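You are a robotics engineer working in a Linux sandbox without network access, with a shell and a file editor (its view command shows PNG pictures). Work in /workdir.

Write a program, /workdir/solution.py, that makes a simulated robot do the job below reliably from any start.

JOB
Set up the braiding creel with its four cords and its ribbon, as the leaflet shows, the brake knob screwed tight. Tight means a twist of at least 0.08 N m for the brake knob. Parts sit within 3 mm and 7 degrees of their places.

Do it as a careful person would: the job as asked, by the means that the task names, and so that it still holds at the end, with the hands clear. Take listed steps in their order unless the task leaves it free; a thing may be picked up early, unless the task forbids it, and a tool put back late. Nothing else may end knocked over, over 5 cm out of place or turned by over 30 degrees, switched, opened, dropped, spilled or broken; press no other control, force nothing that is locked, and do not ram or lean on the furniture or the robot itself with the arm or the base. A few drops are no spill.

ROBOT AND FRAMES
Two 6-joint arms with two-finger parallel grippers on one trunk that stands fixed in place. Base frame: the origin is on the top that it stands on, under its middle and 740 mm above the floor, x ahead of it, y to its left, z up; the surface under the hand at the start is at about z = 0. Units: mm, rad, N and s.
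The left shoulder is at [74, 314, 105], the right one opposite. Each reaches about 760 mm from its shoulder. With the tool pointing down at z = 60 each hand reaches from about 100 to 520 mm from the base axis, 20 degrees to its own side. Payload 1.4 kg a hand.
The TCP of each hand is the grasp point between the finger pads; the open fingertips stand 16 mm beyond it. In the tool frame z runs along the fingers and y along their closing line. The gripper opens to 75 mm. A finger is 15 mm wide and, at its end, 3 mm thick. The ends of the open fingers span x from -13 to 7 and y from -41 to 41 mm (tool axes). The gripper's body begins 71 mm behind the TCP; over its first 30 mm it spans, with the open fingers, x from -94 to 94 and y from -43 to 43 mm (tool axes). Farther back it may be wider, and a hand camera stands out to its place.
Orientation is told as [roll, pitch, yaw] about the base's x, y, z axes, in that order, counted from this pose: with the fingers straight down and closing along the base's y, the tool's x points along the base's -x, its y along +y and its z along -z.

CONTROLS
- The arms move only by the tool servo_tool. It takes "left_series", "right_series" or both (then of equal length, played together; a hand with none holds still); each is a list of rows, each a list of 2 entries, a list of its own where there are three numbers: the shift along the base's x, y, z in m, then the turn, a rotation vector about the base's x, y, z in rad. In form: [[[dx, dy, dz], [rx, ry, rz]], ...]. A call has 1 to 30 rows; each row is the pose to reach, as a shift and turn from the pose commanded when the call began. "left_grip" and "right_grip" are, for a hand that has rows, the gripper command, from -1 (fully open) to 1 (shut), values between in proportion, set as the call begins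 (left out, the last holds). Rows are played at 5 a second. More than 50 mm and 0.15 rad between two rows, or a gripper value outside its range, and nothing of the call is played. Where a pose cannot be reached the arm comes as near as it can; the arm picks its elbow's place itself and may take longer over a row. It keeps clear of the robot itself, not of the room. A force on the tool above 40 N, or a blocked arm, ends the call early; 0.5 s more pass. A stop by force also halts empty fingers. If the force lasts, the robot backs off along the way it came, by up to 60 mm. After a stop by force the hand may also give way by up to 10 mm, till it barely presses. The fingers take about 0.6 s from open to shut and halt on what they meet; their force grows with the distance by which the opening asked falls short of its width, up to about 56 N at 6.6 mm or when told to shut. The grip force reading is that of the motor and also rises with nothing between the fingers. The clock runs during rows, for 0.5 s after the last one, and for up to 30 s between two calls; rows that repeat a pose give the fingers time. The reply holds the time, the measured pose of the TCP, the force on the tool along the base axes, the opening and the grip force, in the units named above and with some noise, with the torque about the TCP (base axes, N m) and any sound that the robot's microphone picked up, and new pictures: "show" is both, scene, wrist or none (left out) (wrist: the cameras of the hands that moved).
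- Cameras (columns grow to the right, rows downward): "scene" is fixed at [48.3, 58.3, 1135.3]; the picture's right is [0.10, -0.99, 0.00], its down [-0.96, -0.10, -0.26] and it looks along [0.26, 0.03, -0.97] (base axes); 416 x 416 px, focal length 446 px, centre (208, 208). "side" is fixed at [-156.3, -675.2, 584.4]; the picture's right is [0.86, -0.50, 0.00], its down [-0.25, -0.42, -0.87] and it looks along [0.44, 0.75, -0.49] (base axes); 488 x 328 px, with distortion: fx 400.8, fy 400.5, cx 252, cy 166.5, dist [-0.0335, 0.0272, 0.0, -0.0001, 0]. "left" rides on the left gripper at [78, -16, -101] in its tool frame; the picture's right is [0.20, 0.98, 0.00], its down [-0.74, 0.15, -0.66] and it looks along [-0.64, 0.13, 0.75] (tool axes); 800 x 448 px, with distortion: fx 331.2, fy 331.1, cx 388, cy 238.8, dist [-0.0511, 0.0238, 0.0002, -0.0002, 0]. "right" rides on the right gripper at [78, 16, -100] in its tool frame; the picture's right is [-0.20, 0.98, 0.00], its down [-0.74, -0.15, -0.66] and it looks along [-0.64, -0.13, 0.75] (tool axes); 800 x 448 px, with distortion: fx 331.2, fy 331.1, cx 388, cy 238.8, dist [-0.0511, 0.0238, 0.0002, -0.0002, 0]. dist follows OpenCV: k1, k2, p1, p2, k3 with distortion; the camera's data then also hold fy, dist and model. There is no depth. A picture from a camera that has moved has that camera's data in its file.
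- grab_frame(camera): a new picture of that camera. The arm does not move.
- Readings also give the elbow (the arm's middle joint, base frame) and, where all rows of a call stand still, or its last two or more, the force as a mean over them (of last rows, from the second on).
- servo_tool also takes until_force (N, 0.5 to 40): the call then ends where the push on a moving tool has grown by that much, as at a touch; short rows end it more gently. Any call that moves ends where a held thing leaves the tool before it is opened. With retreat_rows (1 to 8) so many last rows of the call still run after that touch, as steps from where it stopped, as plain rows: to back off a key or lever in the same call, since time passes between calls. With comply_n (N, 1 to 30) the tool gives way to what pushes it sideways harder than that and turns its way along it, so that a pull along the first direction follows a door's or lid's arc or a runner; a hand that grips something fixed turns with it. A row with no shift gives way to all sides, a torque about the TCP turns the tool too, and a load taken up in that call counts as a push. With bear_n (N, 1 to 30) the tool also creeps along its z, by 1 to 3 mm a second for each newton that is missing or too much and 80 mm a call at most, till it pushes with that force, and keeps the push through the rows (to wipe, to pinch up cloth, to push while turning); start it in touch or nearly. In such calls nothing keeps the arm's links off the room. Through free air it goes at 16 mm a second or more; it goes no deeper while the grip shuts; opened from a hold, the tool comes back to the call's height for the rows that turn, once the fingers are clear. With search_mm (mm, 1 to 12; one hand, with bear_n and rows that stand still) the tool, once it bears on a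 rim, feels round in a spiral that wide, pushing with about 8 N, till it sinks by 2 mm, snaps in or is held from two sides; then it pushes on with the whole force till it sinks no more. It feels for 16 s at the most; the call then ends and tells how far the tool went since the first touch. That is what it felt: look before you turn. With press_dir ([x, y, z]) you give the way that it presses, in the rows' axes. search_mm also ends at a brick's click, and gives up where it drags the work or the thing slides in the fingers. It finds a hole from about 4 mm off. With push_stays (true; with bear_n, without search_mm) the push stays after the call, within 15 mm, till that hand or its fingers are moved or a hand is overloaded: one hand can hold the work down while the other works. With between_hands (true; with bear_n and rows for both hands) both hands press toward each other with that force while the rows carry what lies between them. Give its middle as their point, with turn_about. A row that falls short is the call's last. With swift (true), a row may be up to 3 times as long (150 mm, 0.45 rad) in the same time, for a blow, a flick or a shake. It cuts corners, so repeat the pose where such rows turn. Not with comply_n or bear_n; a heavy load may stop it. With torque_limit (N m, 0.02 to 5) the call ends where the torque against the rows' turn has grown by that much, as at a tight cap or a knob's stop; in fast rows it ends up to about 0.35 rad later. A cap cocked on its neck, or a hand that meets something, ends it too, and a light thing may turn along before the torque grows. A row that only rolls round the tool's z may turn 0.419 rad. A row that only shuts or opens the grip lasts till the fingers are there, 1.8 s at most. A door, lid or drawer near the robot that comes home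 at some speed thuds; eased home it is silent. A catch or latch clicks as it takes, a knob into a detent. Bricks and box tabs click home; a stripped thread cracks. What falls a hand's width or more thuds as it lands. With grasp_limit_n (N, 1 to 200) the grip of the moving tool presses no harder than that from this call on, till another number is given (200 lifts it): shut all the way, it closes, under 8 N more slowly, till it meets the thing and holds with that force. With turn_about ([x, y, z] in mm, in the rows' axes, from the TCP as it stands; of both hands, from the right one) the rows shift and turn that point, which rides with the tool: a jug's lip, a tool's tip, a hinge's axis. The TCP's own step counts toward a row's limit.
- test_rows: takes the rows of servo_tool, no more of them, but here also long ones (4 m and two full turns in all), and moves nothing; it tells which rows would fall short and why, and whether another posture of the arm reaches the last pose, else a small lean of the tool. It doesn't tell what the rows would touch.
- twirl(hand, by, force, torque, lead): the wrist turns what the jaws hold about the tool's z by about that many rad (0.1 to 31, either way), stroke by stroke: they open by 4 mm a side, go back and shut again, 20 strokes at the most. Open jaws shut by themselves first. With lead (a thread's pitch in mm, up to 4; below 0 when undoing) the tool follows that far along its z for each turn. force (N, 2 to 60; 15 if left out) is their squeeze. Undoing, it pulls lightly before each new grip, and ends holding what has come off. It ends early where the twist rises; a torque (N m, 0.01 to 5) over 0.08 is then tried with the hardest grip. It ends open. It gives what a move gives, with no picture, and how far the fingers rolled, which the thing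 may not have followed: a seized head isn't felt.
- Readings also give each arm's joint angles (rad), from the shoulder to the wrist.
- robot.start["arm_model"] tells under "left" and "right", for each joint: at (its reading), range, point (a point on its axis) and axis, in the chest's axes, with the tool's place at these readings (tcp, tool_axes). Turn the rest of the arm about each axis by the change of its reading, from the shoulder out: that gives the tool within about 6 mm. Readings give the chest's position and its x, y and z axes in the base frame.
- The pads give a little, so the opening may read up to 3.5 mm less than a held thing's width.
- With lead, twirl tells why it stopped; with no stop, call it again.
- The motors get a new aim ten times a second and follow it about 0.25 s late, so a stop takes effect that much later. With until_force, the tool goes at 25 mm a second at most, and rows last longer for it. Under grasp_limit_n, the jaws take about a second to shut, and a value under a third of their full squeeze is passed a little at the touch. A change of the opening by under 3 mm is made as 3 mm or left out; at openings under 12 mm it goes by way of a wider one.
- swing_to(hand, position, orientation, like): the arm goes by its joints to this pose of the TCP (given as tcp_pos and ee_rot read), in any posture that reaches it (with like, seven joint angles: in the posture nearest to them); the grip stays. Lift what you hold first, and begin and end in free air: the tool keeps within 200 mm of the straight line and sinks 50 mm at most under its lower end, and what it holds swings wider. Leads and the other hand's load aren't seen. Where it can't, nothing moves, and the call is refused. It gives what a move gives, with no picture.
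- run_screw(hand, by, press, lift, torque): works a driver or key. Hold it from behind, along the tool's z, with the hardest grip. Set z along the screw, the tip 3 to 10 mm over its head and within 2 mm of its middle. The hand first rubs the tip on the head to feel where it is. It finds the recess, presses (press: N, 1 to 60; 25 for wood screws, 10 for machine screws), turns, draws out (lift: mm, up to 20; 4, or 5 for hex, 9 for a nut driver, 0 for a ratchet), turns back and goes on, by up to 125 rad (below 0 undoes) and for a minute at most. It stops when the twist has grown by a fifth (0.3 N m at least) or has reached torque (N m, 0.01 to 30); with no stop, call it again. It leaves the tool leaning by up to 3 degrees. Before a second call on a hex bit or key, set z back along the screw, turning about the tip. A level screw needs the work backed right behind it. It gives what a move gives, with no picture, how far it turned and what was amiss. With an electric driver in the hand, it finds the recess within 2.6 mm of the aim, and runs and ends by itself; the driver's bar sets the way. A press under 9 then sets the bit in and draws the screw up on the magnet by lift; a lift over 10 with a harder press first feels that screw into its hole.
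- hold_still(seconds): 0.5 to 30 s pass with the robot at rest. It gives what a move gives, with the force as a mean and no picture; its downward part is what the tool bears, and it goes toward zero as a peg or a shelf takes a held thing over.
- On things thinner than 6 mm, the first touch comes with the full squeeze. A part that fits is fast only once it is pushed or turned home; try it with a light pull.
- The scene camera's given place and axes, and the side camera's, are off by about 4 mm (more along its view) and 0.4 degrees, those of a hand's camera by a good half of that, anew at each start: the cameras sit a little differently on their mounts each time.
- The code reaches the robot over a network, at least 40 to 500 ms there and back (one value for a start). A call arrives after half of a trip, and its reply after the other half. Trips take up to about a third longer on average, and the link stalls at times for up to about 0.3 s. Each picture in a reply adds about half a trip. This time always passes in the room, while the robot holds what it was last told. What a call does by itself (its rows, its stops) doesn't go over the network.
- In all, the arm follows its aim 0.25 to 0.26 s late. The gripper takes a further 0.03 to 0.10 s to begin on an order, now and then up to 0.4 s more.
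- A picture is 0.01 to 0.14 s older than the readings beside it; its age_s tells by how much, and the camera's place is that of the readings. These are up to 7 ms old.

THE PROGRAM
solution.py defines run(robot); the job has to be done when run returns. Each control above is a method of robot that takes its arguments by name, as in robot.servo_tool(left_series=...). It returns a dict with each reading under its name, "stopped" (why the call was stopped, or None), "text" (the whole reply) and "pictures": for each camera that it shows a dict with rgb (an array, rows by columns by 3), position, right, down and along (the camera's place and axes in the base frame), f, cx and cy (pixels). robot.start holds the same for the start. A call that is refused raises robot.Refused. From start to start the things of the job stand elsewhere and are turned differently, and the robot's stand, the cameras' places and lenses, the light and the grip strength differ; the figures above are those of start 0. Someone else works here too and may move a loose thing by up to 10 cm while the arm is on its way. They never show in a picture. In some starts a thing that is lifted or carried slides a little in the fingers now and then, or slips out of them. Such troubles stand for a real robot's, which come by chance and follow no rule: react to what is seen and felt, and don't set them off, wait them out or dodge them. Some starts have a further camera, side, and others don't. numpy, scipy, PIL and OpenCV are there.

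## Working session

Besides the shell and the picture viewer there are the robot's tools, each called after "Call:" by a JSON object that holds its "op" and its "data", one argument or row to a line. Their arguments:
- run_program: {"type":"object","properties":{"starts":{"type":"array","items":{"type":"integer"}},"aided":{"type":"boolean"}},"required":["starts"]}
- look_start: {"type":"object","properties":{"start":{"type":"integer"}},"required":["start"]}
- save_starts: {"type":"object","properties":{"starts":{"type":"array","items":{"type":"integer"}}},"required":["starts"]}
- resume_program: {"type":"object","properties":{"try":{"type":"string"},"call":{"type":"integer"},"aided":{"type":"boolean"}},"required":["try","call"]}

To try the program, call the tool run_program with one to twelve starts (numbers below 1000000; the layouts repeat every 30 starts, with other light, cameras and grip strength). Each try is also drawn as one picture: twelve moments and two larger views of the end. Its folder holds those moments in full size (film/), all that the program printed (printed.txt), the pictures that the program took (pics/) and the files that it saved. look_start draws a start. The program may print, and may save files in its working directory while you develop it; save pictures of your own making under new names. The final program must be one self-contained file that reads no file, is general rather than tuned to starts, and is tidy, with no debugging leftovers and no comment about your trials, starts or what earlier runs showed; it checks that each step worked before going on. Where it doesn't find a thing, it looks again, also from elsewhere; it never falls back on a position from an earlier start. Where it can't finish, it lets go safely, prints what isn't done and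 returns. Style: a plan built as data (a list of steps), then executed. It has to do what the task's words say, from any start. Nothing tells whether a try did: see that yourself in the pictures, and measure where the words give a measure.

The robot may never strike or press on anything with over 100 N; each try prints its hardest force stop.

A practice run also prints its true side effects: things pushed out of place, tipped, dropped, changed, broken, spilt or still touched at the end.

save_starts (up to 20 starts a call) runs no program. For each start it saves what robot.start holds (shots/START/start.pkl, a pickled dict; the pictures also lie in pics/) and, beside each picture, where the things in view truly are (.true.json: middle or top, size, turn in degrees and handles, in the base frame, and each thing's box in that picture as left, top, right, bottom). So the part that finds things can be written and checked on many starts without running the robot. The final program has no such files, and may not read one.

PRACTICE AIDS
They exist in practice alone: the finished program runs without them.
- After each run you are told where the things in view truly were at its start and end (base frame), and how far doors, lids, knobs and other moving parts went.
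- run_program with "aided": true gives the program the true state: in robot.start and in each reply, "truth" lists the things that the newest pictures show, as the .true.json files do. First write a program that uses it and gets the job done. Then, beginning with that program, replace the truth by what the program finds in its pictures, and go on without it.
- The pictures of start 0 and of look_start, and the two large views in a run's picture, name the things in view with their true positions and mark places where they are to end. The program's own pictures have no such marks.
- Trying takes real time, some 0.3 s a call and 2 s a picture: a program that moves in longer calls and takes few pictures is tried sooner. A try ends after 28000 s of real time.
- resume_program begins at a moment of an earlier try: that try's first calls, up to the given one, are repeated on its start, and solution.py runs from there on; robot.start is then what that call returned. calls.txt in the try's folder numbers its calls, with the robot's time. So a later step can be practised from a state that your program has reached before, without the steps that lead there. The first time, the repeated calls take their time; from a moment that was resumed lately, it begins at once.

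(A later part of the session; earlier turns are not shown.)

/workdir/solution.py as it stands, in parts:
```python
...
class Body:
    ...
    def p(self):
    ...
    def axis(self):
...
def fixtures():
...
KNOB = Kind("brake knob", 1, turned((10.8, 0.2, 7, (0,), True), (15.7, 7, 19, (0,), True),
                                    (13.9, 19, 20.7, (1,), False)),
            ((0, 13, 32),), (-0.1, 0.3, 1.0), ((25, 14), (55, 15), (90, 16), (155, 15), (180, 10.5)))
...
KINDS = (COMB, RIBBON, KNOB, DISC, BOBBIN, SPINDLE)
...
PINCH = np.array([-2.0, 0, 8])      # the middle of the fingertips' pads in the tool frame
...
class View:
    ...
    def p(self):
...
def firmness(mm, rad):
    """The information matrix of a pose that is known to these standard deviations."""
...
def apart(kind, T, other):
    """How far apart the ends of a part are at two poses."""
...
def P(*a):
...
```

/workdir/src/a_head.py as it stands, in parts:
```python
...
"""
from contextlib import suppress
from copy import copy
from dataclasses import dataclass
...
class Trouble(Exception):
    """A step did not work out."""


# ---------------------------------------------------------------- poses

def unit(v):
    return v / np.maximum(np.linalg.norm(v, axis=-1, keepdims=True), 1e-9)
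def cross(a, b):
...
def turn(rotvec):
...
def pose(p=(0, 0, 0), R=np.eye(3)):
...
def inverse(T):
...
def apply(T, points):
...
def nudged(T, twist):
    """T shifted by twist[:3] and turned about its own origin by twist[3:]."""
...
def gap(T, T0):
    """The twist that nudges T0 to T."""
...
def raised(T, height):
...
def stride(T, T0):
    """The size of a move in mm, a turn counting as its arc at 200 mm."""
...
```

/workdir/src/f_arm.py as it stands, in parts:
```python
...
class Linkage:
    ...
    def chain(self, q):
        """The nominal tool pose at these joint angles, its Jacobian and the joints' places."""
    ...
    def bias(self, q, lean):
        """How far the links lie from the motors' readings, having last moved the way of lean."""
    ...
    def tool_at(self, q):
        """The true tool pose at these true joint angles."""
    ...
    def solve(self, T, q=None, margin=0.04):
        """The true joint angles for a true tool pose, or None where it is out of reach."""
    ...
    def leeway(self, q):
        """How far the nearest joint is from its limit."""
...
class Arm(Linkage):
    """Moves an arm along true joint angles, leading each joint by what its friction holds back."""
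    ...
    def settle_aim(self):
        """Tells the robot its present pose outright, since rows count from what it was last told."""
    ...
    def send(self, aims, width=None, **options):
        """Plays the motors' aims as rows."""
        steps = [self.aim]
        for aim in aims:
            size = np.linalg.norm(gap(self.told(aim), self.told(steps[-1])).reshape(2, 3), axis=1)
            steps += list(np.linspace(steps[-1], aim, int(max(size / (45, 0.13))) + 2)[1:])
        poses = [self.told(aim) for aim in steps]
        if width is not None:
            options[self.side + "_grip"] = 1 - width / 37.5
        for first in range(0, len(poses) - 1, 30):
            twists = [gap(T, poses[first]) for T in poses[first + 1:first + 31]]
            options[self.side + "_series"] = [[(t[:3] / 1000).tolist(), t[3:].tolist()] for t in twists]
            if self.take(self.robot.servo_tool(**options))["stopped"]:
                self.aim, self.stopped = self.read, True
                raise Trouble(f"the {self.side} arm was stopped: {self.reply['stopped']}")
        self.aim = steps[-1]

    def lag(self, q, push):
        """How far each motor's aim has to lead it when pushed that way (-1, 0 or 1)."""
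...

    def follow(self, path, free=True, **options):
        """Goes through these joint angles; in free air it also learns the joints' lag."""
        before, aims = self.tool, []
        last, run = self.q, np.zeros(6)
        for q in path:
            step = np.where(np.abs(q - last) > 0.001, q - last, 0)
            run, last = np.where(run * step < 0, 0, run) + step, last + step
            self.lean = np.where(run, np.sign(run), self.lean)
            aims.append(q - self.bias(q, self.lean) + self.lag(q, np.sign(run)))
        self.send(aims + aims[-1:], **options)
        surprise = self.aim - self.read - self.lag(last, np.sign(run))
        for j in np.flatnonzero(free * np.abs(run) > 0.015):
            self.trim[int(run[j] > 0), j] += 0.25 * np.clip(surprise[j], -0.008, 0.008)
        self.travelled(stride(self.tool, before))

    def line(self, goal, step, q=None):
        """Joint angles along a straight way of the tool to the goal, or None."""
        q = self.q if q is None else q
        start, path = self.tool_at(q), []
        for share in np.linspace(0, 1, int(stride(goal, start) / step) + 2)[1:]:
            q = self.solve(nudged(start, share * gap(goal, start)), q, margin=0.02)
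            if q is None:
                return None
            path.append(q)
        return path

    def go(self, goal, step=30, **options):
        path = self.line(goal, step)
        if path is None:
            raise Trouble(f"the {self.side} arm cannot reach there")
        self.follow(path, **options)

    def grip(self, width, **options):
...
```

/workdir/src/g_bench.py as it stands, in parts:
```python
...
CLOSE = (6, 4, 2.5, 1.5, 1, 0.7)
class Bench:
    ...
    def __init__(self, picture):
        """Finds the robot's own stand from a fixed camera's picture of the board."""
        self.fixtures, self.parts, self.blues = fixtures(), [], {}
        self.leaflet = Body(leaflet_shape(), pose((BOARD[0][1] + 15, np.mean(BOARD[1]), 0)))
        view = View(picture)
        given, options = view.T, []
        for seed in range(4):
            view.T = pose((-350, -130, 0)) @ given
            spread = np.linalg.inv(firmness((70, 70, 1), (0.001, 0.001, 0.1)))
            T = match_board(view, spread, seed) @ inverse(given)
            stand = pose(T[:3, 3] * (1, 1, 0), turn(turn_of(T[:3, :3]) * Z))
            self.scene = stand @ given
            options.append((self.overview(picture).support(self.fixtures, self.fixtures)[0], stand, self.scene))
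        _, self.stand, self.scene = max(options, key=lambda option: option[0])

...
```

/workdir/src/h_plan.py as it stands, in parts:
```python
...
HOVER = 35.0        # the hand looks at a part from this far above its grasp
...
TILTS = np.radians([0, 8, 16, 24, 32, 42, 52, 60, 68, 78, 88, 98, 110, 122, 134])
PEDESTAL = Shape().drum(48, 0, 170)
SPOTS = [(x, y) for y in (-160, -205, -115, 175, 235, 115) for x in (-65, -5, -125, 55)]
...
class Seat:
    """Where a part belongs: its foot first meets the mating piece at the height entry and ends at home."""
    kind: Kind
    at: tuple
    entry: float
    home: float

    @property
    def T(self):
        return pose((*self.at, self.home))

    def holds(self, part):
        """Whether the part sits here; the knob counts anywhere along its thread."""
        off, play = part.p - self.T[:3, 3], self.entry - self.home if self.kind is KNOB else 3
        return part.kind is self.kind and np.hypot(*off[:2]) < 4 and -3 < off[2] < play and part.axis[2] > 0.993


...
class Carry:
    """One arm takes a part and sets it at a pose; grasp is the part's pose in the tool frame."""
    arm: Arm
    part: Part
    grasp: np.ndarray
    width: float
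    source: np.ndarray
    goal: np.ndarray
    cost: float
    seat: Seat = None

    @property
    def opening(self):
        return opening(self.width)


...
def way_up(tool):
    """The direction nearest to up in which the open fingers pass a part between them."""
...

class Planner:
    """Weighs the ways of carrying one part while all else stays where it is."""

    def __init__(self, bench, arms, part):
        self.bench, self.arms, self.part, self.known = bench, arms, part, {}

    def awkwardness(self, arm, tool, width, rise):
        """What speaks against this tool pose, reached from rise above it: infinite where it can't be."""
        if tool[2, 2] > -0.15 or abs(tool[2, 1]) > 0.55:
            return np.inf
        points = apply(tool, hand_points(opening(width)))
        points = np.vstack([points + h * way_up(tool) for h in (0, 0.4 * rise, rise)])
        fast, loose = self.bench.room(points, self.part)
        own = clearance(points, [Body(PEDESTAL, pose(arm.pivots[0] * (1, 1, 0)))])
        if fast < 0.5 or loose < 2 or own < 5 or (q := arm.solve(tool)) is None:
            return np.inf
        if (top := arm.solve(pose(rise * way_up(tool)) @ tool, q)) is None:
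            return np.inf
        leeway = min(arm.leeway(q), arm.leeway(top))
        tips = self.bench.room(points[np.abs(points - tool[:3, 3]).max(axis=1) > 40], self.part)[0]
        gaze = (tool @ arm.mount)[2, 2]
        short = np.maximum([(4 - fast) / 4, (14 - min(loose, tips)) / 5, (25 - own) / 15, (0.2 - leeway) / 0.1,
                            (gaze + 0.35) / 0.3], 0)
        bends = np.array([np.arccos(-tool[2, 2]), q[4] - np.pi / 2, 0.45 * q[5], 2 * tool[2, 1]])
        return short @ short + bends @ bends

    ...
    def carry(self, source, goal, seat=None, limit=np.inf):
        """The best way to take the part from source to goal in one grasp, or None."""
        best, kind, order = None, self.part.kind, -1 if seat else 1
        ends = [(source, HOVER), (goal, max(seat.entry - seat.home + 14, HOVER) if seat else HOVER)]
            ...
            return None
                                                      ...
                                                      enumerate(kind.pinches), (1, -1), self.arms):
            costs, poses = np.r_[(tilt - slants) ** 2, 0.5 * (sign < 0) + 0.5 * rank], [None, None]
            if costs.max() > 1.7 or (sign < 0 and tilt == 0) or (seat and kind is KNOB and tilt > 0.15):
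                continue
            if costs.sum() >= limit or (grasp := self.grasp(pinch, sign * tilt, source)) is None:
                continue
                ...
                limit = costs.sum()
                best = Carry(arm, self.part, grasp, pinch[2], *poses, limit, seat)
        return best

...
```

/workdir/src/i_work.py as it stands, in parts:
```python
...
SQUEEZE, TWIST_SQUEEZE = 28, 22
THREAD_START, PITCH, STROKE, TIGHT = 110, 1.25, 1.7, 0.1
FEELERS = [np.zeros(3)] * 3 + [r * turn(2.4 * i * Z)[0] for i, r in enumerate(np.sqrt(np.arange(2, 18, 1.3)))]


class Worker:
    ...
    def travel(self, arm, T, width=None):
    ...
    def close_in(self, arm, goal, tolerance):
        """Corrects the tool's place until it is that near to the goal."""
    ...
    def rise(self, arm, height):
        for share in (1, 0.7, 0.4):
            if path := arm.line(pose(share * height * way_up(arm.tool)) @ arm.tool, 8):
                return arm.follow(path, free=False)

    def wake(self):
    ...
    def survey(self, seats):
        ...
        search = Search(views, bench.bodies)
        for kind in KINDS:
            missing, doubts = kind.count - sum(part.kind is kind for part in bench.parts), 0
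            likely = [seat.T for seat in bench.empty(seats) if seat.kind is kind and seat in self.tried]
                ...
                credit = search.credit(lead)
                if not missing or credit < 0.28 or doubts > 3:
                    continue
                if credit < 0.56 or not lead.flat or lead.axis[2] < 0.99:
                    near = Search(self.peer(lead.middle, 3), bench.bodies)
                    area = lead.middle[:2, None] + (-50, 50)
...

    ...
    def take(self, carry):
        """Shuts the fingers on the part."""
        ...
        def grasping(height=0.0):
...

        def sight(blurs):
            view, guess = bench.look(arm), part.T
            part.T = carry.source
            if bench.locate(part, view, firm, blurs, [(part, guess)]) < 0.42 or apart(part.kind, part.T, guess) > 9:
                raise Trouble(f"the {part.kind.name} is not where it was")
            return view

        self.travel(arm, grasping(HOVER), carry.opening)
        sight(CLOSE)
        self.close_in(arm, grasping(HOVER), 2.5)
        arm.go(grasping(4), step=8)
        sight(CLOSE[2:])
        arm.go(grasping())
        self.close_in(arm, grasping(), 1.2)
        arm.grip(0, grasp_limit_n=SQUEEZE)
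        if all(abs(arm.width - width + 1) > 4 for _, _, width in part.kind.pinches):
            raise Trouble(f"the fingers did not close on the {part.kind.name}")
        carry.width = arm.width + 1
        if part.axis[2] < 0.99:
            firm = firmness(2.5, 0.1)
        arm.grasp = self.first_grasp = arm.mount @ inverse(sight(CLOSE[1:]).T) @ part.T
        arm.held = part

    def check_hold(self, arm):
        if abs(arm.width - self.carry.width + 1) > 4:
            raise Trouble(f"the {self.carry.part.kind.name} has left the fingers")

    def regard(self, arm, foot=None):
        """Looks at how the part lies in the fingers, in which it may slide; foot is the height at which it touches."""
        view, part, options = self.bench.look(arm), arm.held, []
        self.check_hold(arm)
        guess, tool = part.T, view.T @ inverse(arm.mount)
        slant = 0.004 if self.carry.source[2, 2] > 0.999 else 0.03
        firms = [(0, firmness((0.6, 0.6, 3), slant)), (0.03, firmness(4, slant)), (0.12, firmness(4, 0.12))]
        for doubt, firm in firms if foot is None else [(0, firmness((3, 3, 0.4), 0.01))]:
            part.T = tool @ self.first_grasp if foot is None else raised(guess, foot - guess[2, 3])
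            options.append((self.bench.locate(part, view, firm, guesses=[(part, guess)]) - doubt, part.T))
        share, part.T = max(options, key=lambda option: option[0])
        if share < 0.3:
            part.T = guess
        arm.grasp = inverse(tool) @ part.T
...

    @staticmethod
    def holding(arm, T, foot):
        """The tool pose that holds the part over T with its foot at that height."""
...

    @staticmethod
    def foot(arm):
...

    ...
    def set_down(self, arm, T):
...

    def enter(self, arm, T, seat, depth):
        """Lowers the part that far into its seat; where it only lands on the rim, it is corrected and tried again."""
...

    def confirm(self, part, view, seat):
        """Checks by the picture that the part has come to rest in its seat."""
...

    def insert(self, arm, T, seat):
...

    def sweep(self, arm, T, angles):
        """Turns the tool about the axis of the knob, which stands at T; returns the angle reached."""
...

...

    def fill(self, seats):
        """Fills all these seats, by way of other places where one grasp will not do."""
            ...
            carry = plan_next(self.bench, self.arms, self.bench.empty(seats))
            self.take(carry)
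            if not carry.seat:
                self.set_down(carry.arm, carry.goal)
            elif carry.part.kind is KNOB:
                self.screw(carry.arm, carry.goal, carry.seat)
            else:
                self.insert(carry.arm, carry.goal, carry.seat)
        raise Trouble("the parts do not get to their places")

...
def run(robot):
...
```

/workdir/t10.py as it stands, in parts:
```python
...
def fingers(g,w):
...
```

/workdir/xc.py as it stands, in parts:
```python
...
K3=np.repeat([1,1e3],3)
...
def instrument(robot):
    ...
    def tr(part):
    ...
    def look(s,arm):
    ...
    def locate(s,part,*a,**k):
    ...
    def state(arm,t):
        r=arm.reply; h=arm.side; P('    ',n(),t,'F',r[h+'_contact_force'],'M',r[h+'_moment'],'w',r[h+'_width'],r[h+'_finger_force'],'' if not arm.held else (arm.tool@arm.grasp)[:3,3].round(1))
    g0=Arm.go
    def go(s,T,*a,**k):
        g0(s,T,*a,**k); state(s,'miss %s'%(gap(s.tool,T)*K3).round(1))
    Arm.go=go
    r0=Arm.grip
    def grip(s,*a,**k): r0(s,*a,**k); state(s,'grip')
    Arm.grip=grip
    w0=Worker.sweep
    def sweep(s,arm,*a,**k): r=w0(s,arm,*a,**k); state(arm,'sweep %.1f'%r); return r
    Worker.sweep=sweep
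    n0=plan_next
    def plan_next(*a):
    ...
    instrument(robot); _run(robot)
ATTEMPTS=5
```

```bash
cd /workdir; python - <<'E'
import re
def sub(f,a,b):
    s=open(f).read(); assert s.count(a)==1,(f,a,s.count(a)); open(f,'w').write(s.replace(a,b))
f='src/a_head.py'
sub(f,'''    """A step did not work out."""
''','''    """A step did not work out."""


class Stop(Trouble):
    """The robot ended a move early."""
''')
sub(f,'from contextlib import suppress\n','from collections import Counter\nfrom contextlib import suppress\n')
f='src/f_arm.py'
sub(f,'''    @property
    def twist(self):
        """The torque on the tool about the vertical, the wrist's own friction included."""
        return self.reply[self.side + "_moment"][2]

''','')
sub(f,'raise Trouble(f"the {self.side} arm was stopped','raise Stop(f"the {self.side} arm was stopped')
sub(f,'''    def follow(self, path, free=True, **options):
        """Goes through these joint angles; in free air it also learns the joints' lag."""
''','''    def follow(self, path, free=True, press=0, **options):
        """Goes through these joint angles, aiming lower by press; in free air it also learns the joints' lag."""
''')
sub(f,'''            aims.append(q - self.bias(q, self.lean) + self.lag(q, np.sign(run)))
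''','''            aims.append(q - self.bias(q, self.lean) + self.lag(q, np.sign(run)))
            if press:
                aims[-1] -= np.linalg.solve(self.chain(q)[1], press * np.eye(6)[2])
''')
sub(f,'''free * np.abs(run) > 0.015):
            self.trim[int(run[j] > 0), j] += 0.25 *''','''free * np.abs(run) > 0.002):
            self.trim[int(run[j] > 0), j] += 0.4 *''')
sub(f,'''    def line(self, goal, step, q=None):
        """Joint angles along a straight way of the tool to the goal, or None."""
        q = self.q if q is None else q
        start, path = self.tool_at(q), []
        for share in np.linspace(0, 1, int(stride(goal, start) / step) + 2)[1:]:
            q = self.solve(nudged(start, share * gap(goal, start)), q, margin=0.02)
            if q is None:
                return None
            path.append(q)
        return path

    def go(self, goal, step=30, **options):
        path = self.line(goal, step)
        if path is None:
            raise Trouble(f"the {self.side} arm cannot reach there")
        self.follow(path, **options)
''','''    def reachable(self, poses):
        """Joint angles for these tool poses in turn, as far as they are in reach."""
        path = [self.q]
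        for T in poses:
            if (q := self.solve(T, path[-1], margin=0.02)) is None:
                break
            path.append(q)
        return path[1:]

    def line(self, goal, step):
        """Tool poses along the straight way to the goal."""
        start = self.tool
        shares = np.linspace(0, 1, int(stride(goal, start) / step) + 2)[1:]
        return [nudged(start, share * gap(goal, start)) for share in shares]

    def trace(self, poses, least=1.0, **options):
        """Takes the tool through these poses, of which at least that share has to be in reach."""
        path = self.reachable(poses)
        if len(path) < least * len(poses):
            raise Trouble(f"the {self.side} arm cannot reach there")
        self.follow(path, **options)

    def go(self, goal, step=30, **options):
        self.trace(self.line(goal, step), **options)
''')
f='src/g_bench.py'
sub(f,'''        self.fixtures, self.parts, self.blues = fixtures(), [], {}
''','''        self.fixtures, self.parts, self.blues, self.setbacks = fixtures(), [], {}, Counter()
''')
f='src/h_plan.py'
sub(f,'''    cost: float
    seat: Seat = None
''','''    cost: float
    manner: tuple
    seat: Seat = None
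''')
sub(f,'leeway = min(arm.leeway(q), arm.leeway(top))','leeway = min(arm.leeway(q), arm.leeway(top), q[2] - STRETCHED, top[2] - STRETCHED)')
sub(f,'(gaze + 0.35) / 0.3]','(gaze + 0.35) / 0.17]')
sub(f,'PEDESTAL = ','STRETCHED = 0.5     # at this angle the elbow is all but straight\nPEDESTAL = ')
sub(f,'''            costs, poses = np.r_[(tilt - slants) ** 2, 0.5 * (sign < 0) + 0.5 * rank], [None, None]
            if costs.max() > 1.7 or (sign < 0 and tilt == 0) or (seat and kind is KNOB and tilt > 0.15):
                continue
''','''            manner, poses = (arm, kind, pinch, sign * tilt), [None, None]
            costs = np.r_[(tilt - slants) ** 2, 0.5 * (sign < 0) + 0.5 * rank]
            if costs.max() > 1.7 or (sign < 0 and tilt == 0) or (seat and kind is KNOB and tilt > 0.15):
                continue
            costs[2] += 0.7 * max(self.bench.setbacks[manner] - 1, 0)
''')
sub(f,'*poses, limit, seat)','*poses, limit, manner, seat)')
f='src/i_work.py'
sub(f,'''THREAD_START, PITCH, STROKE, TIGHT = 110, 1.25, 1.7, 0.1
FEELERS = [np.zeros(3)] * 3 + [r * turn(2.4 * i * Z)[0] for i, r in enumerate(np.sqrt(np.arange(2, 18, 1.3)))]
''','''THREAD_START, PITCH, STROKE, TIGHT = 110, 1.25, 1.7, 0.14
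SPIRAL = [(1.2 + 0.18 * a) * np.array([np.cos(a), 0.65 * np.sin(a)]) for a in np.arange(42) * np.pi / 6]
''')
sub(f,'''        for share in (1, 0.7, 0.4):
            if path := arm.line(pose(share * height * way_up(arm.tool)) @ arm.tool, 8):
                return arm.follow(path, free=False)
''','''        if path := arm.reachable(arm.line(pose(height * way_up(arm.tool)) @ arm.tool, 8)):
            arm.follow(path, free=False)
''')
sub(f,'''        for kind in KINDS:
            missing, doubts''','''        for first_pass, kind in product((True, False), KINDS):
            missing, doubts''')
sub(f,'''                if not missing or credit < 0.28 or doubts > 3:
                    continue
                if credit < 0.56 or not lead.flat or lead.axis[2] < 0.99:
''','''                plain = credit > 0.56 and lead.flat and lead.axis[2] > 0.99
                if not missing or credit < 0.28 or doubts > 3 or (first_pass and not plain):
                    continue
                if not plain:
''')
s=open(f).read()
a=s.index('        def sight(blurs):'); b=s.index('    @staticmethod\n    def holding')
s=s[:a]+'''        def sight(blurs):
            view, guess = bench.look(arm), part.T
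            part.T = carry.source
            if bench.locate(part, view, firm, blurs, [(part, guess)]) < 0.42 or apart(part.kind, part.T, guess) > 9:
                raise Trouble(f"the {part.kind.name} is not where it was")

        self.travel(arm, grasping(HOVER), carry.opening)
        sight(CLOSE)
        self.close_in(arm, grasping(HOVER), 2.5)
        arm.go(grasping(4), step=8)
        sight(CLOSE[2:])
        arm.go(grasping())
        self.close_in(arm, grasping(), 1.2)
        arm.grip(0, grasp_limit_n=SQUEEZE)
        if all(abs(arm.width - width + 1) > 4 for _, _, width in part.kind.pinches):
            raise Trouble(f"the fingers did not close on the {part.kind.name}")
        arm.held, carry.width = part, arm.width + 1
        arm.grasp = self.first_grasp = inverse(arm.tool) @ part.T
        self.regard(arm)
        self.first_grasp = arm.grasp

    def check_hold(self, arm):
        if abs(arm.width - self.carry.width + 1) > 4:
            raise Trouble(f"the {self.carry.part.kind.name} has left the fingers")

    def regard(self, arm):
        """Looks at how the part lies in the fingers, in which it may slide."""
        view, part = self.bench.look(arm), arm.held
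        self.check_hold(arm)
        guess, tool, stood = part.T, view.T @ inverse(arm.mount), self.carry.source[2, 2] > 0.999
        options = [(0.3, guess)]
        for doubt, firm in ((0, firmness((0.6, 0.6, 3), 0.004) if stood else firmness(2, 0.04)),
                            (0.12, firmness(4, 0.12))):
            part.T = tool @ self.first_grasp
            options.append((self.bench.locate(part, view, firm, guesses=[(part, guess)]) - doubt, part.T))
        part.T = max(options, key=lambda option: option[0])[1]
        if stood:       # its distance from the camera is vague, but it can only have slid downward
            level, ray = way_level(tool), unit(part.middle - view.p)
            off = level @ (apply(tool, PINCH) - apply(part.T @ inverse(self.first_grasp), PINCH))
            part.T = pose(ray * np.clip(off * (ray @ level) / ((ray @ level) ** 2 + 0.06), -4, 4)) @ part.T
        arm.grasp = inverse(tool) @ part.T

'''+s[b:]
a=s.index('    def enter(self'); b=s.index('    def confirm(')
s=s[:a]+'''    def feel_about(self, arm, T, seat, depth):
        """Slides the part over the rim in a widening spiral; tells whether it has sunk in that far."""
        ways = np.array([way_level(arm.tool), cross(Z, way_level(arm.tool))])
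        for arc in np.reshape(SPIRAL @ ways, (-1, 3, 3)):
            arm.trace([self.holding(arm, pose(off) @ T, seat.entry - 1) for off in arc], free=False, press=depth + 4)
            if self.foot(arm) < seat.entry - depth:
                held = arm.tool @ arm.grasp
                arm.grasp = inverse(arm.tool) @ pose((*seat.at, held[2, 3]), held[:3, :3])
                return True
        return False

    def enter(self, arm, T, seat, depth):
        """Lowers the part that far into its seat."""
        self.tried.add(seat)
        self.rise(arm, 24)
        self.travel(arm, self.holding(arm, T, seat.entry + 14))
        for _ in range(3):
            self.regard(arm)
            arm.go(self.holding(arm, T, seat.entry + 9), step=4)
            arm.go(self.holding(arm, T, seat.entry + 6), step=4)
            self.regard(arm)
            for height in (4, 2):
                arm.go(self.holding(arm, T, seat.entry + height), step=4)
            arm.go(self.holding(arm, T, seat.entry - depth - 3), step=3, free=False)
            if self.foot(arm) < seat.entry - depth or self.feel_about(arm, T, seat, depth):
                return
            self.rise(arm, 14)
        raise Trouble(f"the {seat.kind.name} does not go in")

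'''+s[b:]
a=s.index('    def sweep(self'); b=s.index('    def fill(')
s=s[:a]+'''    def sweep(self, arm, T, end, pitch=0.0, **options):
        """Turns the tool toward that angle about the knob, which stands at T; returns where it then stands."""
        start = gap(arm.tool, T @ inverse(arm.grasp))[5]
        angles = np.linspace(start, end, int(abs(end - start) / 0.125) + 2)[1:]
        poses = [T @ pose(pitch * (a - start) / (2 * np.pi) * Z, turn(a * Z)) @ inverse(arm.grasp) for a in angles]
        arm.trace(poses, least=0.3, free=False, **options)
        return raised(T, pitch * (gap(arm.tool, T @ inverse(arm.grasp))[5] - start) / (2 * np.pi))

    def screw(self, arm, T, seat):
        """Turns the knob down its stud until it stops; it is tight when a fresh grip meets that stop at once."""
        knob, started = arm.held, seat.holds(arm.held)
        if not started:
            self.enter(arm, T, seat, seat.entry - THREAD_START - 1.6)
        knob.T, arm.held = knob.T if started else raised(T, THREAD_START - seat.home), None
        try:
            for stroke in range(18):
                knob.T = self.sweep(arm, knob.T, -STROKE, PITCH * (knob.p[2] > seat.home), torque_limit=TIGHT)
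                arm.grip(self.carry.opening)
                if stroke % 3 == 0:
                    self.bench.look(arm)
                self.sweep(arm, knob.T, STROKE)
                arm.grip(0, grasp_limit_n=TWIST_SQUEEZE)
                self.check_hold(arm)
            raise Trouble("the knob does not get tight")
        except Stop as stop:
            if "torque" not in str(stop):
                raise
        arm.grip(self.carry.opening)
        self.rise(arm, HOVER)
        arm.settle_aim()
        self.confirm(knob, self.bench.look(arm), seat)
        if stroke or not started:
            knob.seat = None

'''+s[b:]
s=s.replace('''            self.take(carry)
            if not carry.seat:
                self.set_down(carry.arm, carry.goal)
            elif carry.part.kind is KNOB:
                self.screw(carry.arm, carry.goal, carry.seat)
            else:
                self.insert(carry.arm, carry.goal, carry.seat)
''','''            self.bench.setbacks[carry.manner] += 1
            self.take(carry)
            if not carry.seat:
                self.set_down(carry.arm, carry.goal)
            elif carry.part.kind is KNOB:
                self.screw(carry.arm, carry.goal, carry.seat)
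            else:
                self.insert(carry.arm, carry.goal, carry.seat)
            self.bench.setbacks[carry.manner] -= 1
''')
open(f,'w').write(s)
sub('src/h_plan.py','''class Planner:
''','''def way_level(tool):
    """The level direction between the fingers."""
    return cross(way_up(tool), tool[:3, 1])


class Planner:
''')
# dev instrumentation
s=open('xc.py').read()
s=s.replace('''    g0=Arm.go
    def go(s,T,*a,**k):
        g0(s,T,*a,**k); state(s,'miss %s'%(gap(s.tool,T)*K3).round(1))
    Arm.go=go
''','''    g0=Arm.trace
    def trace(s,Ts,*a,**k):
        try: g0(s,Ts,*a,**k)
        finally: state(s,'%s %s'%('slide' if k.get('press') else 'miss',(gap(s.tool,Ts[-1])*K3).round(1)))
    Arm.trace=trace
    e0=Worker.enter
    def enter(s,arm,T,seat,depth):
        a=len(robot.log)
        try: e0(s,arm,T,seat,depth)
        finally: P('=== entered',n(),seat.kind.name,'calls',len(robot.log)-a,'inject',getattr(s.carry,'inj',np.zeros(3)).round(1))
    Worker.enter=enter
    rg0=Worker.regard
    rng=np.random.default_rng(int(robot.start['left_tcp_pos'][0]*10))
    def regard(s,arm):
        rg0(s,arm); arm.held.T=arm.tool@arm.grasp; P('  regard',arm.held.p.round(1),tr(arm.held))
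        if INJECT and s.carry.seat and np.hypot(*(arm.held.p[:2]-s.carry.seat.at))<12 and s.carry.part.kind is not KNOB:
            if not hasattr(s.carry,'inj'): s.carry.inj=rng.choice([-1,1])*rng.uniform(1.8,3.5)*way_level(arm.tool)+rng.uniform(-1.2,1.2)*arm.tool[:3,1]
            arm.grasp=inverse(arm.tool)@pose(s.carry.inj)@arm.tool@arm.grasp
    Worker.regard=regard
''')
s=s.replace('''    w0=Worker.sweep
    def sweep(s,arm,*a,**k): r=w0(s,arm,*a,**k); state(arm,'sweep %.1f'%r); return r
    Worker.sweep=sweep
''','')
s=s.replace('ATTEMPTS=5','ATTEMPTS=5; INJECT=False')
open('xc.py','w').write(s)
open('xinj.py','w').write('INJECT=True\n')
E
grep -n "arm.line\|\.line(" src/[f-i]*.py; ./build.sh dev xc.py xinj.py; python -m pyflakes solution.py 2>/dev/null | head
```

```text
src/f_arm.py:234:        self.trace(self.line(goal, step), **options)
src/i_work.py:46:        if path := arm.reachable(arm.line(pose(height * way_up(arm.tool)) @ arm.tool, 8)):
1850 solution.py
```

Call:
{"op": "run_program", "data": {
  "starts": [73,82,67,69,93,80],
  "aided": true
}}

```text
start 73: the program ran to its end; ended at 1729 s after 704 calls; force stops 0; side effects: none; picture: runs/030_start73/film.png
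truly, at the start (base frame, mm): creel base middle [390.0, 110.0, 61.0], turned 0.0 degrees; creel spindle middle [439.0, 473.0, 51.0], turned -158.0 degrees; cord bobbin middle [561.0, 397.0, 32.0], turned -130.0 degrees; creel spindle middle [526.0, -35.0, 51.0], turned 119.0 degrees; cord bobbin middle [351.0, 347.0, 34.0], turned -30.0 degrees; creel spindle middle [480.0, 418.0, 51.0], turned -147.0 degrees; cord bobbin middle [323.0, 421.0, 34.0], turned 153.0 degrees; creel spindle middle [539.0, 178.0, 17.0], turned 60.0 degrees; cord bobbin middle [333.0, 247.0, 34.0], turned 38.0 degrees; ribbon bobbin middle [313.0, -271.0, 18.0], turned -134.0 degrees; brake disc middle [319.0, -388.0, 15.0], turned -38.0 degrees; guide comb middle [460.0, -225.0, 36.0], turned -90.0 degrees; brake knob middle [509.0, -288.0, 20.0], turned -122.0 degrees; napkin middle [325.0, 613.0, 19.0], its own corners [[330.0, 726.0, 1.0], [367.0, 634.0, 1.0], [285.0, 519.0, 1.0], [240.0, 672.0, 1.0]], 33% lying open; blue work board middle [390.0, 50.0, 13.0], turned -90.0 degrees; leaflet middle [664.0, 58.0, 133.0], turned -90.0 degrees
truly, at the end (base frame, mm): creel base middle [390.0, 111.0, 61.0], turned 0.0 degrees; creel spindle middle [502.0, 99.0, 59.0], turned 132.0 degrees; cord bobbin middle [276.0, 99.0, 68.0], turned 105.0 degrees; cord bobbin middle [502.0, 98.0, 68.0], turned -85.0 degrees; creel spindle middle [455.0, 151.0, 59.0], turned 180.0 degrees; cord bobbin middle [455.0, 152.0, 68.0], turned 114.0 degrees; creel spindle middle [277.0, 99.0, 59.0], turned 52.0 degrees; cord bobbin middle [322.0, 150.0, 68.0], turned 12.0 degrees; ribbon bobbin middle [391.0, 126.0, 82.0], turned -127.0 degrees; brake disc middle [389.0, 126.0, 97.0], turned 47.0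 degrees; guide comb middle [390.0, 58.0, 60.0], turned -180.0 degrees; brake knob middle [390.0, 126.0, 113.0], turned -49.0 degrees; napkin middle [325.0, 613.0, 19.0], its own corners [[330.0, 726.0, 1.0], [367.0, 634.0, 1.0], [285.0, 519.0, 1.0], [240.0, 672.0, 1.0]], 33% lying open
Looking again: the right arm was stopped: stopped in row 5 (right hand): the held thing left the tool; the commanded pose is now the measured one
Looking again: the brake knob is not where it was
Looking again: no spindle is to be seen
Looking again: the left arm was stopped: stopped in row 1 (left hand): the held thing left the tool; the commanded pose is now the measured one
The creel is set up.

start 82: the program ran to its end; ended at 2501 s after 813 calls; force stops 1, the hardest at 40 N; side effects: none; picture: runs/030_start82/film.png
truly, at the start (base frame, mm): creel base middle [390.0, 160.0, 61.0], turned 0.0 degrees; creel spindle middle [484.0, 493.0, 51.0], turned 60.0 degrees; cord bobbin middle [572.0, 460.0, 29.0], turned -70.0 degrees; creel spindle middle [459.0, 57.0, 51.0], turned -2.0 degrees; cord bobbin middle [423.0, 533.0, 34.0], turned -91.0 degrees; creel spindle middle [579.0, 352.0, 10.0], turned -86.0 degrees; cord bobbin middle [357.0, 462.0, 34.0], turned 166.0 degrees; creel spindle middle [322.0, 38.0, 51.0], turned -123.0 degrees; cord bobbin middle [345.0, 300.0, 34.0], turned -90.0 degrees; ribbon bobbin middle [402.0, -339.0, 18.0], turned -104.0 degrees; brake disc middle [313.0, -240.0, 15.0], turned 28.0 degrees; guide comb middle [460.0, -175.0, 36.0], turned -90.0 degrees; brake knob middle [529.0, -224.0, 20.0], turned -1.0 degrees; napkin middle [325.0, 663.0, 19.0], its own corners [[330.0, 776.0, 1.0], [367.0, 684.0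, 1.0], [285.0, 569.0, 1.0], [240.0, 722.0, 1.0]], 33% lying open; blue work board middle [390.0, 100.0, 13.0], turned -90.0 degrees
truly, at the end (base frame, mm): creel base middle [372.0, 167.0, 61.0], turned 4.0 degrees; creel spindle middle [351.0, 49.0, 19.0], turned 34.0 degrees; cord bobbin middle [572.0, 460.0, 29.0], turned -70.0 degrees; creel spindle middle [303.0, 202.0, 59.0], turned -33.0 degrees; cord bobbin middle [423.0, 533.0, 34.0], turned -91.0 degrees; creel spindle middle [261.0, 146.0, 59.0], turned 109.0 degrees; cord bobbin middle [357.0, 462.0, 34.0], turned 166.0 degrees; creel spindle middle [441.0, 206.0, 66.0], turned 34.0 degrees; cord bobbin middle [345.0, 300.0, 34.0], turned -90.0 degrees; ribbon bobbin middle [371.0, 181.0, 82.0], turned -34.0 degrees; brake disc middle [370.0, 181.0, 97.0], turned 94.0 degrees; guide comb middle [460.0, -175.0, 36.0], turned -90.0 degrees; brake knob middle [371.0, 181.0, 113.0], turned 67.0 degrees; napkin middle [325.0, 663.0, 19.0], its own corners [[330.0, 776.0, 1.0], [367.0, 684.0, 1.0], [285.0, 569.0, 1.0], [240.0, 722.0, 1.0]], 33% lying open
Looking again: the left arm was stopped: stopped in row 2 (left hand): the force on the tool passed its limit at 40 N (the readings are from after the stop); the commanded pose is now the measured one
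Looking again: no ribbon bobbin is to be seen
Looking again: no ribbon bobbin is to be seen
Looking again: no ribbon bobbin is to be seen
Looking again: no ribbon bobbin is to be seen
Not done: the ribbon bobbin on the post; the brake disc on the post; the brake knob screwed tight; the four spindles in their holes; the four cord bobbins on the spindles; the comb in its slot

start 67: the program ran to its end; ended at 1110 s after 463 calls; force stops 0; side effects: none; picture: runs/030_start67/film.png
truly, at the start (base frame, mm): creel base middle [340.0, 160.0, 61.0], turned 0.0 degrees; creel spindle middle [446.0, 493.0, 51.0], turned 20.0 degrees; cord bobbin middle [524.0, 362.0, 25.0], turned -162.0 degrees; creel spindle middle [395.0, 265.0, 51.0], turned -173.0 degrees; cord bobbin middle [222.0, 370.0, 34.0], turned -15.0 degrees; creel spindle middle [391.0, 440.0, 19.0], turned -178.0 degrees; cord bobbin middle [262.0, 449.0, 34.0], turned 34.0 degrees; creel spindle middle [377.0, 49.0, 51.0], turned 151.0 degrees; cord bobbin middle [304.0, 325.0, 34.0], turned 151.0 degrees; ribbon bobbin middle [267.0, -317.0, 18.0], turned 0.0 degrees; brake disc middle [423.0, -272.0, 15.0], turned 161.0 degrees; guide comb middle [410.0, -175.0, 36.0], turned -90.0 degrees; brake knob middle [274.0, -229.0, 20.0], turned -73.0 degrees; blue work board middle [340.0, 100.0, 13.0], turned -90.0 degrees; leaflet middle [615.0, 100.0, 133.0], turned -90.0 degrees; purple work board middle [500.0, 165.0, -182.0], turned -90.0 degrees
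truly, at the end (base frame, mm): creel base middle [339.0, 160.0, 61.0], turned 0.0 degrees; creel spindle middle [451.0, 149.0, 59.0], turned -18.0 degrees; cord bobbin middle [524.0, 362.0, 25.0], turned -162.0 degrees; creel spindle middle [405.0, 201.0, 59.0], turned -178.0 degrees; cord bobbin middle [222.0, 370.0, 34.0], turned -15.0 degrees; creel spindle middle [260.0, 22.0, 19.0], turned -153.0 degrees; cord bobbin middle [262.0, 449.0, 34.0], turned 34.0 degrees; creel spindle middle [274.0, 200.0, 59.0], turned 163.0 degrees; cord bobbin middle [304.0, 325.0, 34.0], turned 151.0 degrees; ribbon bobbin middle [340.0, 176.0, 82.0], turned 84.0 degrees; brake disc middle [340.0, 176.0, 97.0], turned -136.0 degrees; guide comb middle [410.0, -175.0, 36.0], turned -90.0 degrees; brake knob middle [339.0, 175.0, 113.0], turned 36.0 degrees; leaflet middle [615.0, 100.0, 133.0], turned -90.0 degrees; blue work board middle [340.0, 100.0, 13.0], turned -90.0 degrees
Looking again: the spindle does not go in
Looking again: row 5 steps farther than a row can; nothing moved
Looking again: row 7 steps farther than a row can; nothing moved
Looking again: row 7 steps farther than a row can; nothing moved
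Looking again: row 7 steps farther than a row can; nothing moved
Not done: the four spindles in their holes; the four cord bobbins on the spindles; the comb in its slot

start 69: the program ran to its end; ended at 998 s after 401 calls; force stops 0; side effects: none; picture: runs/030_start69/film.png
truly, at the start (base frame, mm): creel base middle [390.0, 110.0, 61.0], turned 0.0 degrees; creel spindle middle [463.0, 441.0, 51.0], turned 163.0 degrees; cord bobbin middle [528.0, 395.0, 34.0], turned -106.0 degrees; creel spindle middle [421.0, 214.0, 51.0], turned 47.0 degrees; cord bobbin middle [331.0, 410.0, 34.0], turned -76.0 degrees; creel spindle middle [457.0, 398.0, 51.0], turned -78.0 degrees; cord bobbin middle [272.0, 258.0, 34.0], turned -54.0 degrees; creel spindle middle [502.0, 191.0, 33.0], turned 157.0 degrees; cord bobbin middle [345.0, 250.0, 34.0], turned -90.0 degrees; ribbon bobbin middle [295.0, -228.0, 18.0], turned 107.0 degrees; brake disc middle [517.0, -199.0, 15.0], turned 78.0 degrees; guide comb middle [460.0, -225.0, 36.0], turned -90.0 degrees; brake knob middle [445.0, -337.0, 20.0], turned -143.0 degrees; napkin middle [325.0, 613.0, 19.0], its own corners [[330.0, 726.0, 1.0], [367.0, 634.0, 1.0], [285.0, 519.0, 1.0], [240.0, 672.0, 1.0]], 33% lying open; blue work board middle [390.0, 50.0, 13.0], turned -90.0 degrees; leaflet middle [670.0, 58.0, 133.0], turned -90.0 degrees
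truly, at the end (base frame, mm): creel base middle [390.0, 110.0, 61.0], turned 0.0 degrees; creel spindle middle [463.0, 441.0, 51.0], turned 163.0 degrees; cord bobbin middle [528.0, 395.0, 34.0], turned -106.0 degrees; creel spindle middle [323.0, 346.0, 51.0], turned 71.0 degrees; cord bobbin middle [331.0, 410.0, 34.0], turned -76.0 degrees; creel spindle middle [457.0, 398.0, 51.0], turned -78.0 degrees; cord bobbin middle [272.0, 258.0, 34.0], turned -55.0 degrees; creel spindle middle [502.0, 191.0, 32.0], turned 157.0 degrees; cord bobbin middle [345.0, 250.0, 34.0], turned -90.0 degrees; ribbon bobbin middle [390.0, 126.0, 82.0], turned 117.0 degrees; brake disc middle [389.0, 125.0, 97.0], turned 112.0 degrees; guide comb middle [460.0, -225.0, 36.0], turned -90.0 degrees; brake knob middle [372.0, -20.0, 20.0], turned -3.0 degrees; napkin middle [325.0, 613.0, 19.0], its own corners [[330.0, 726.0, 1.0], [367.0, 634.0, 1.0], [285.0, 519.0, 1.0], [240.0, 672.0, 1.0]], 33% lying open
Looking again: the ribbon bobbin does not go in
Looking again: the right arm was stopped: stopped in row 23 (right hand): the held thing left the tool; the commanded pose is now the measured one
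Looking again: no way to bring a brake knob to its place
Looking again: no way to bring a brake knob to its place
Looking again: no way to bring a brake knob to its place
Not done: the brake knob screwed tight; the four spindles in their holes; the four cord bobbins on the spindles; the comb in its slot

start 93: the program ran to its end; ended at 1789 s after 761 calls; force stops 0; side effects: none; picture: runs/030_start93/film.png
truly, at the start (base frame, mm): creel base middle [375.0, 104.0, 61.0], turned 2.0 degrees; creel spindle middle [593.0, 439.0, 10.0], turned 58.0 degrees; cord bobbin middle [458.0, 442.0, 34.0], turned 62.0 degrees; creel spindle middle [378.0, 235.0, 51.0], turned 100.0 degrees; cord bobbin middle [269.0, 429.0, 34.0], turned -82.0 degrees; creel spindle middle [543.0, 359.0, 42.0], turned 31.0 degrees; cord bobbin middle [241.0, 280.0, 34.0], turned 116.0 degrees; creel spindle middle [455.0, -14.0, 51.0], turned 14.0 degrees; cord bobbin middle [316.0, 276.0, 34.0], turned 39.0 degrees; ribbon bobbin middle [445.0, -324.0, 18.0], turned 3.0 degrees; brake disc middle [338.0, -326.0, 15.0], turned -30.0 degrees; guide comb middle [457.0, -228.0, 36.0], turned -88.0 degrees; brake knob middle [426.0, -260.0, 20.0], turned -88.0 degrees; blue work board middle [377.0, 44.0, 13.0], turned -88.0 degrees; napkin middle [325.0, 613.0, 19.0], its own corners [[330.0, 726.0, 1.0], [367.0, 634.0, 1.0], [284.0, 519.0, 1.0], [240.0, 672.0, 1.0]], 33% lying open; leaflet middle [677.0, 45.0, 133.0], turned -90.0 degrees
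truly, at the end (base frame, mm): creel base middle [375.0, 105.0, 61.0], turned 2.0 degrees; creel spindle middle [264.0, 89.0, 59.0], turned 118.0 degrees; cord bobbin middle [439.0, 148.0, 68.0], turned 54.0 degrees; creel spindle middle [488.0, 97.0, 59.0], turned 99.0 degrees; cord bobbin middle [264.0, 88.0, 68.0], turned -143.0 degrees; creel spindle middle [440.0, 148.0, 59.0], turned -27.0 degrees; cord bobbin middle [306.0, 143.0, 68.0], turned 91.0 degrees; cord bobbin middle [489.0, 98.0, 68.0], turned 6.0 degrees; ribbon bobbin middle [375.0, 121.0, 82.0], turned 1.0 degrees; brake disc middle [375.0, 121.0, 97.0], turned 49.0 degrees; guide comb middle [377.0, 52.0, 60.0], turned -178.0 degrees; brake knob middle [375.0, 120.0, 113.0], turned -12.0 degrees; napkin middle [325.0, 613.0, 19.0], its own corners [[330.0, 726.0, 1.0], [367.0, 634.0, 1.0], [284.0, 519.0, 1.0], [240.0, 672.0, 1.0]], 33% lying open
Looking again: the spindle did not stay where it was put
Looking again: the cord bobbin is not where it was
Looking again: the comb does not sit in its place
Looking again: the comb does not sit in its place
Looking again: a part has left its place
The creel is set up.

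start 80: the program ran to its end; ended at 1239 s after 521 calls; force stops 0; side effects: none; picture: runs/030_start80/film.png
truly, at the start (base frame, mm): creel base middle [340.0, 110.0, 61.0], turned 0.0 degrees; creel spindle middle [437.0, 381.0, 51.0], turned -12.0 degrees; cord bobbin middle [427.0, 436.0, 34.0], turned 167.0 degrees; creel spindle middle [355.0, 11.0, 51.0], turned 138.0 degrees; cord bobbin middle [220.0, 302.0, 34.0], turned 144.0 degrees; creel spindle middle [495.0, 367.0, 51.0], turned 134.0 degrees; cord bobbin middle [211.0, 219.0, 34.0], turned -79.0 degrees; creel spindle middle [530.0, 270.0, 10.0], turned 95.0 degrees; cord bobbin middle [295.0, 250.0, 34.0], turned -90.0 degrees; ribbon bobbin middle [355.0, -341.0, 18.0], turned 12.0 degrees; brake disc middle [294.0, -204.0, 15.0], turned -137.0 degrees; guide comb middle [410.0, -225.0, 36.0], turned -90.0 degrees; brake knob middle [429.0, -363.0, 20.0], turned 177.0 degrees; blue work board middle [340.0, 50.0, 13.0], turned -90.0 degrees; leaflet middle [615.0, 50.0, 133.0], turned -90.0 degrees; napkin middle [275.0, 613.0, 19.0], its own corners [[280.0, 726.0, 1.0], [317.0, 634.0, 1.0], [235.0, 519.0, 1.0], [190.0, 672.0, 1.0]], 33% lying open
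truly, at the end (base frame, mm): creel base middle [340.0, 110.0, 61.0], turned 0.0 degrees; creel spindle middle [406.0, 151.0, 59.0], turned -47.0 degrees; cord bobbin middle [427.0, 436.0, 34.0], turned 167.0 degrees; creel spindle middle [452.0, 98.0, 59.0], turned 150.0 degrees; cord bobbin middle [220.0, 302.0, 34.0], turned 144.0 degrees; creel spindle middle [275.0, 150.0, 59.0], turned 103.0 degrees; cord bobbin middle [211.0, 219.0, 34.0], turned -79.0 degrees; creel spindle middle [269.0, -11.0, 19.0], turned -45.0 degrees; cord bobbin middle [295.0, 250.0, 34.0], turned -90.0 degrees; ribbon bobbin middle [340.0, 126.0, 82.0], turned 116.0 degrees; brake disc middle [340.0, 125.0, 97.0], turned -83.0 degrees; guide comb middle [410.0, -225.0, 36.0], turned -90.0 degrees; brake knob middle [340.0, 125.0, 113.0], turned -100.0 degrees; blue work board middle [340.0, 50.0, 13.0], turned -90.0 degrees; leaflet middle [615.0, 50.0, 133.0], turned -90.0 degrees
Looking again: the brake knob is not where it was
Looking again: the spindle does not go in
Looking again: row 6 steps farther than a row can; nothing moved
Looking again: row 6 steps farther than a row can; nothing moved
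Looking again: row 6 steps farther than a row can; nothing moved
Not done: the four spindles in their holes; the four cord bobbins on the spindles; the comb in its slot
```

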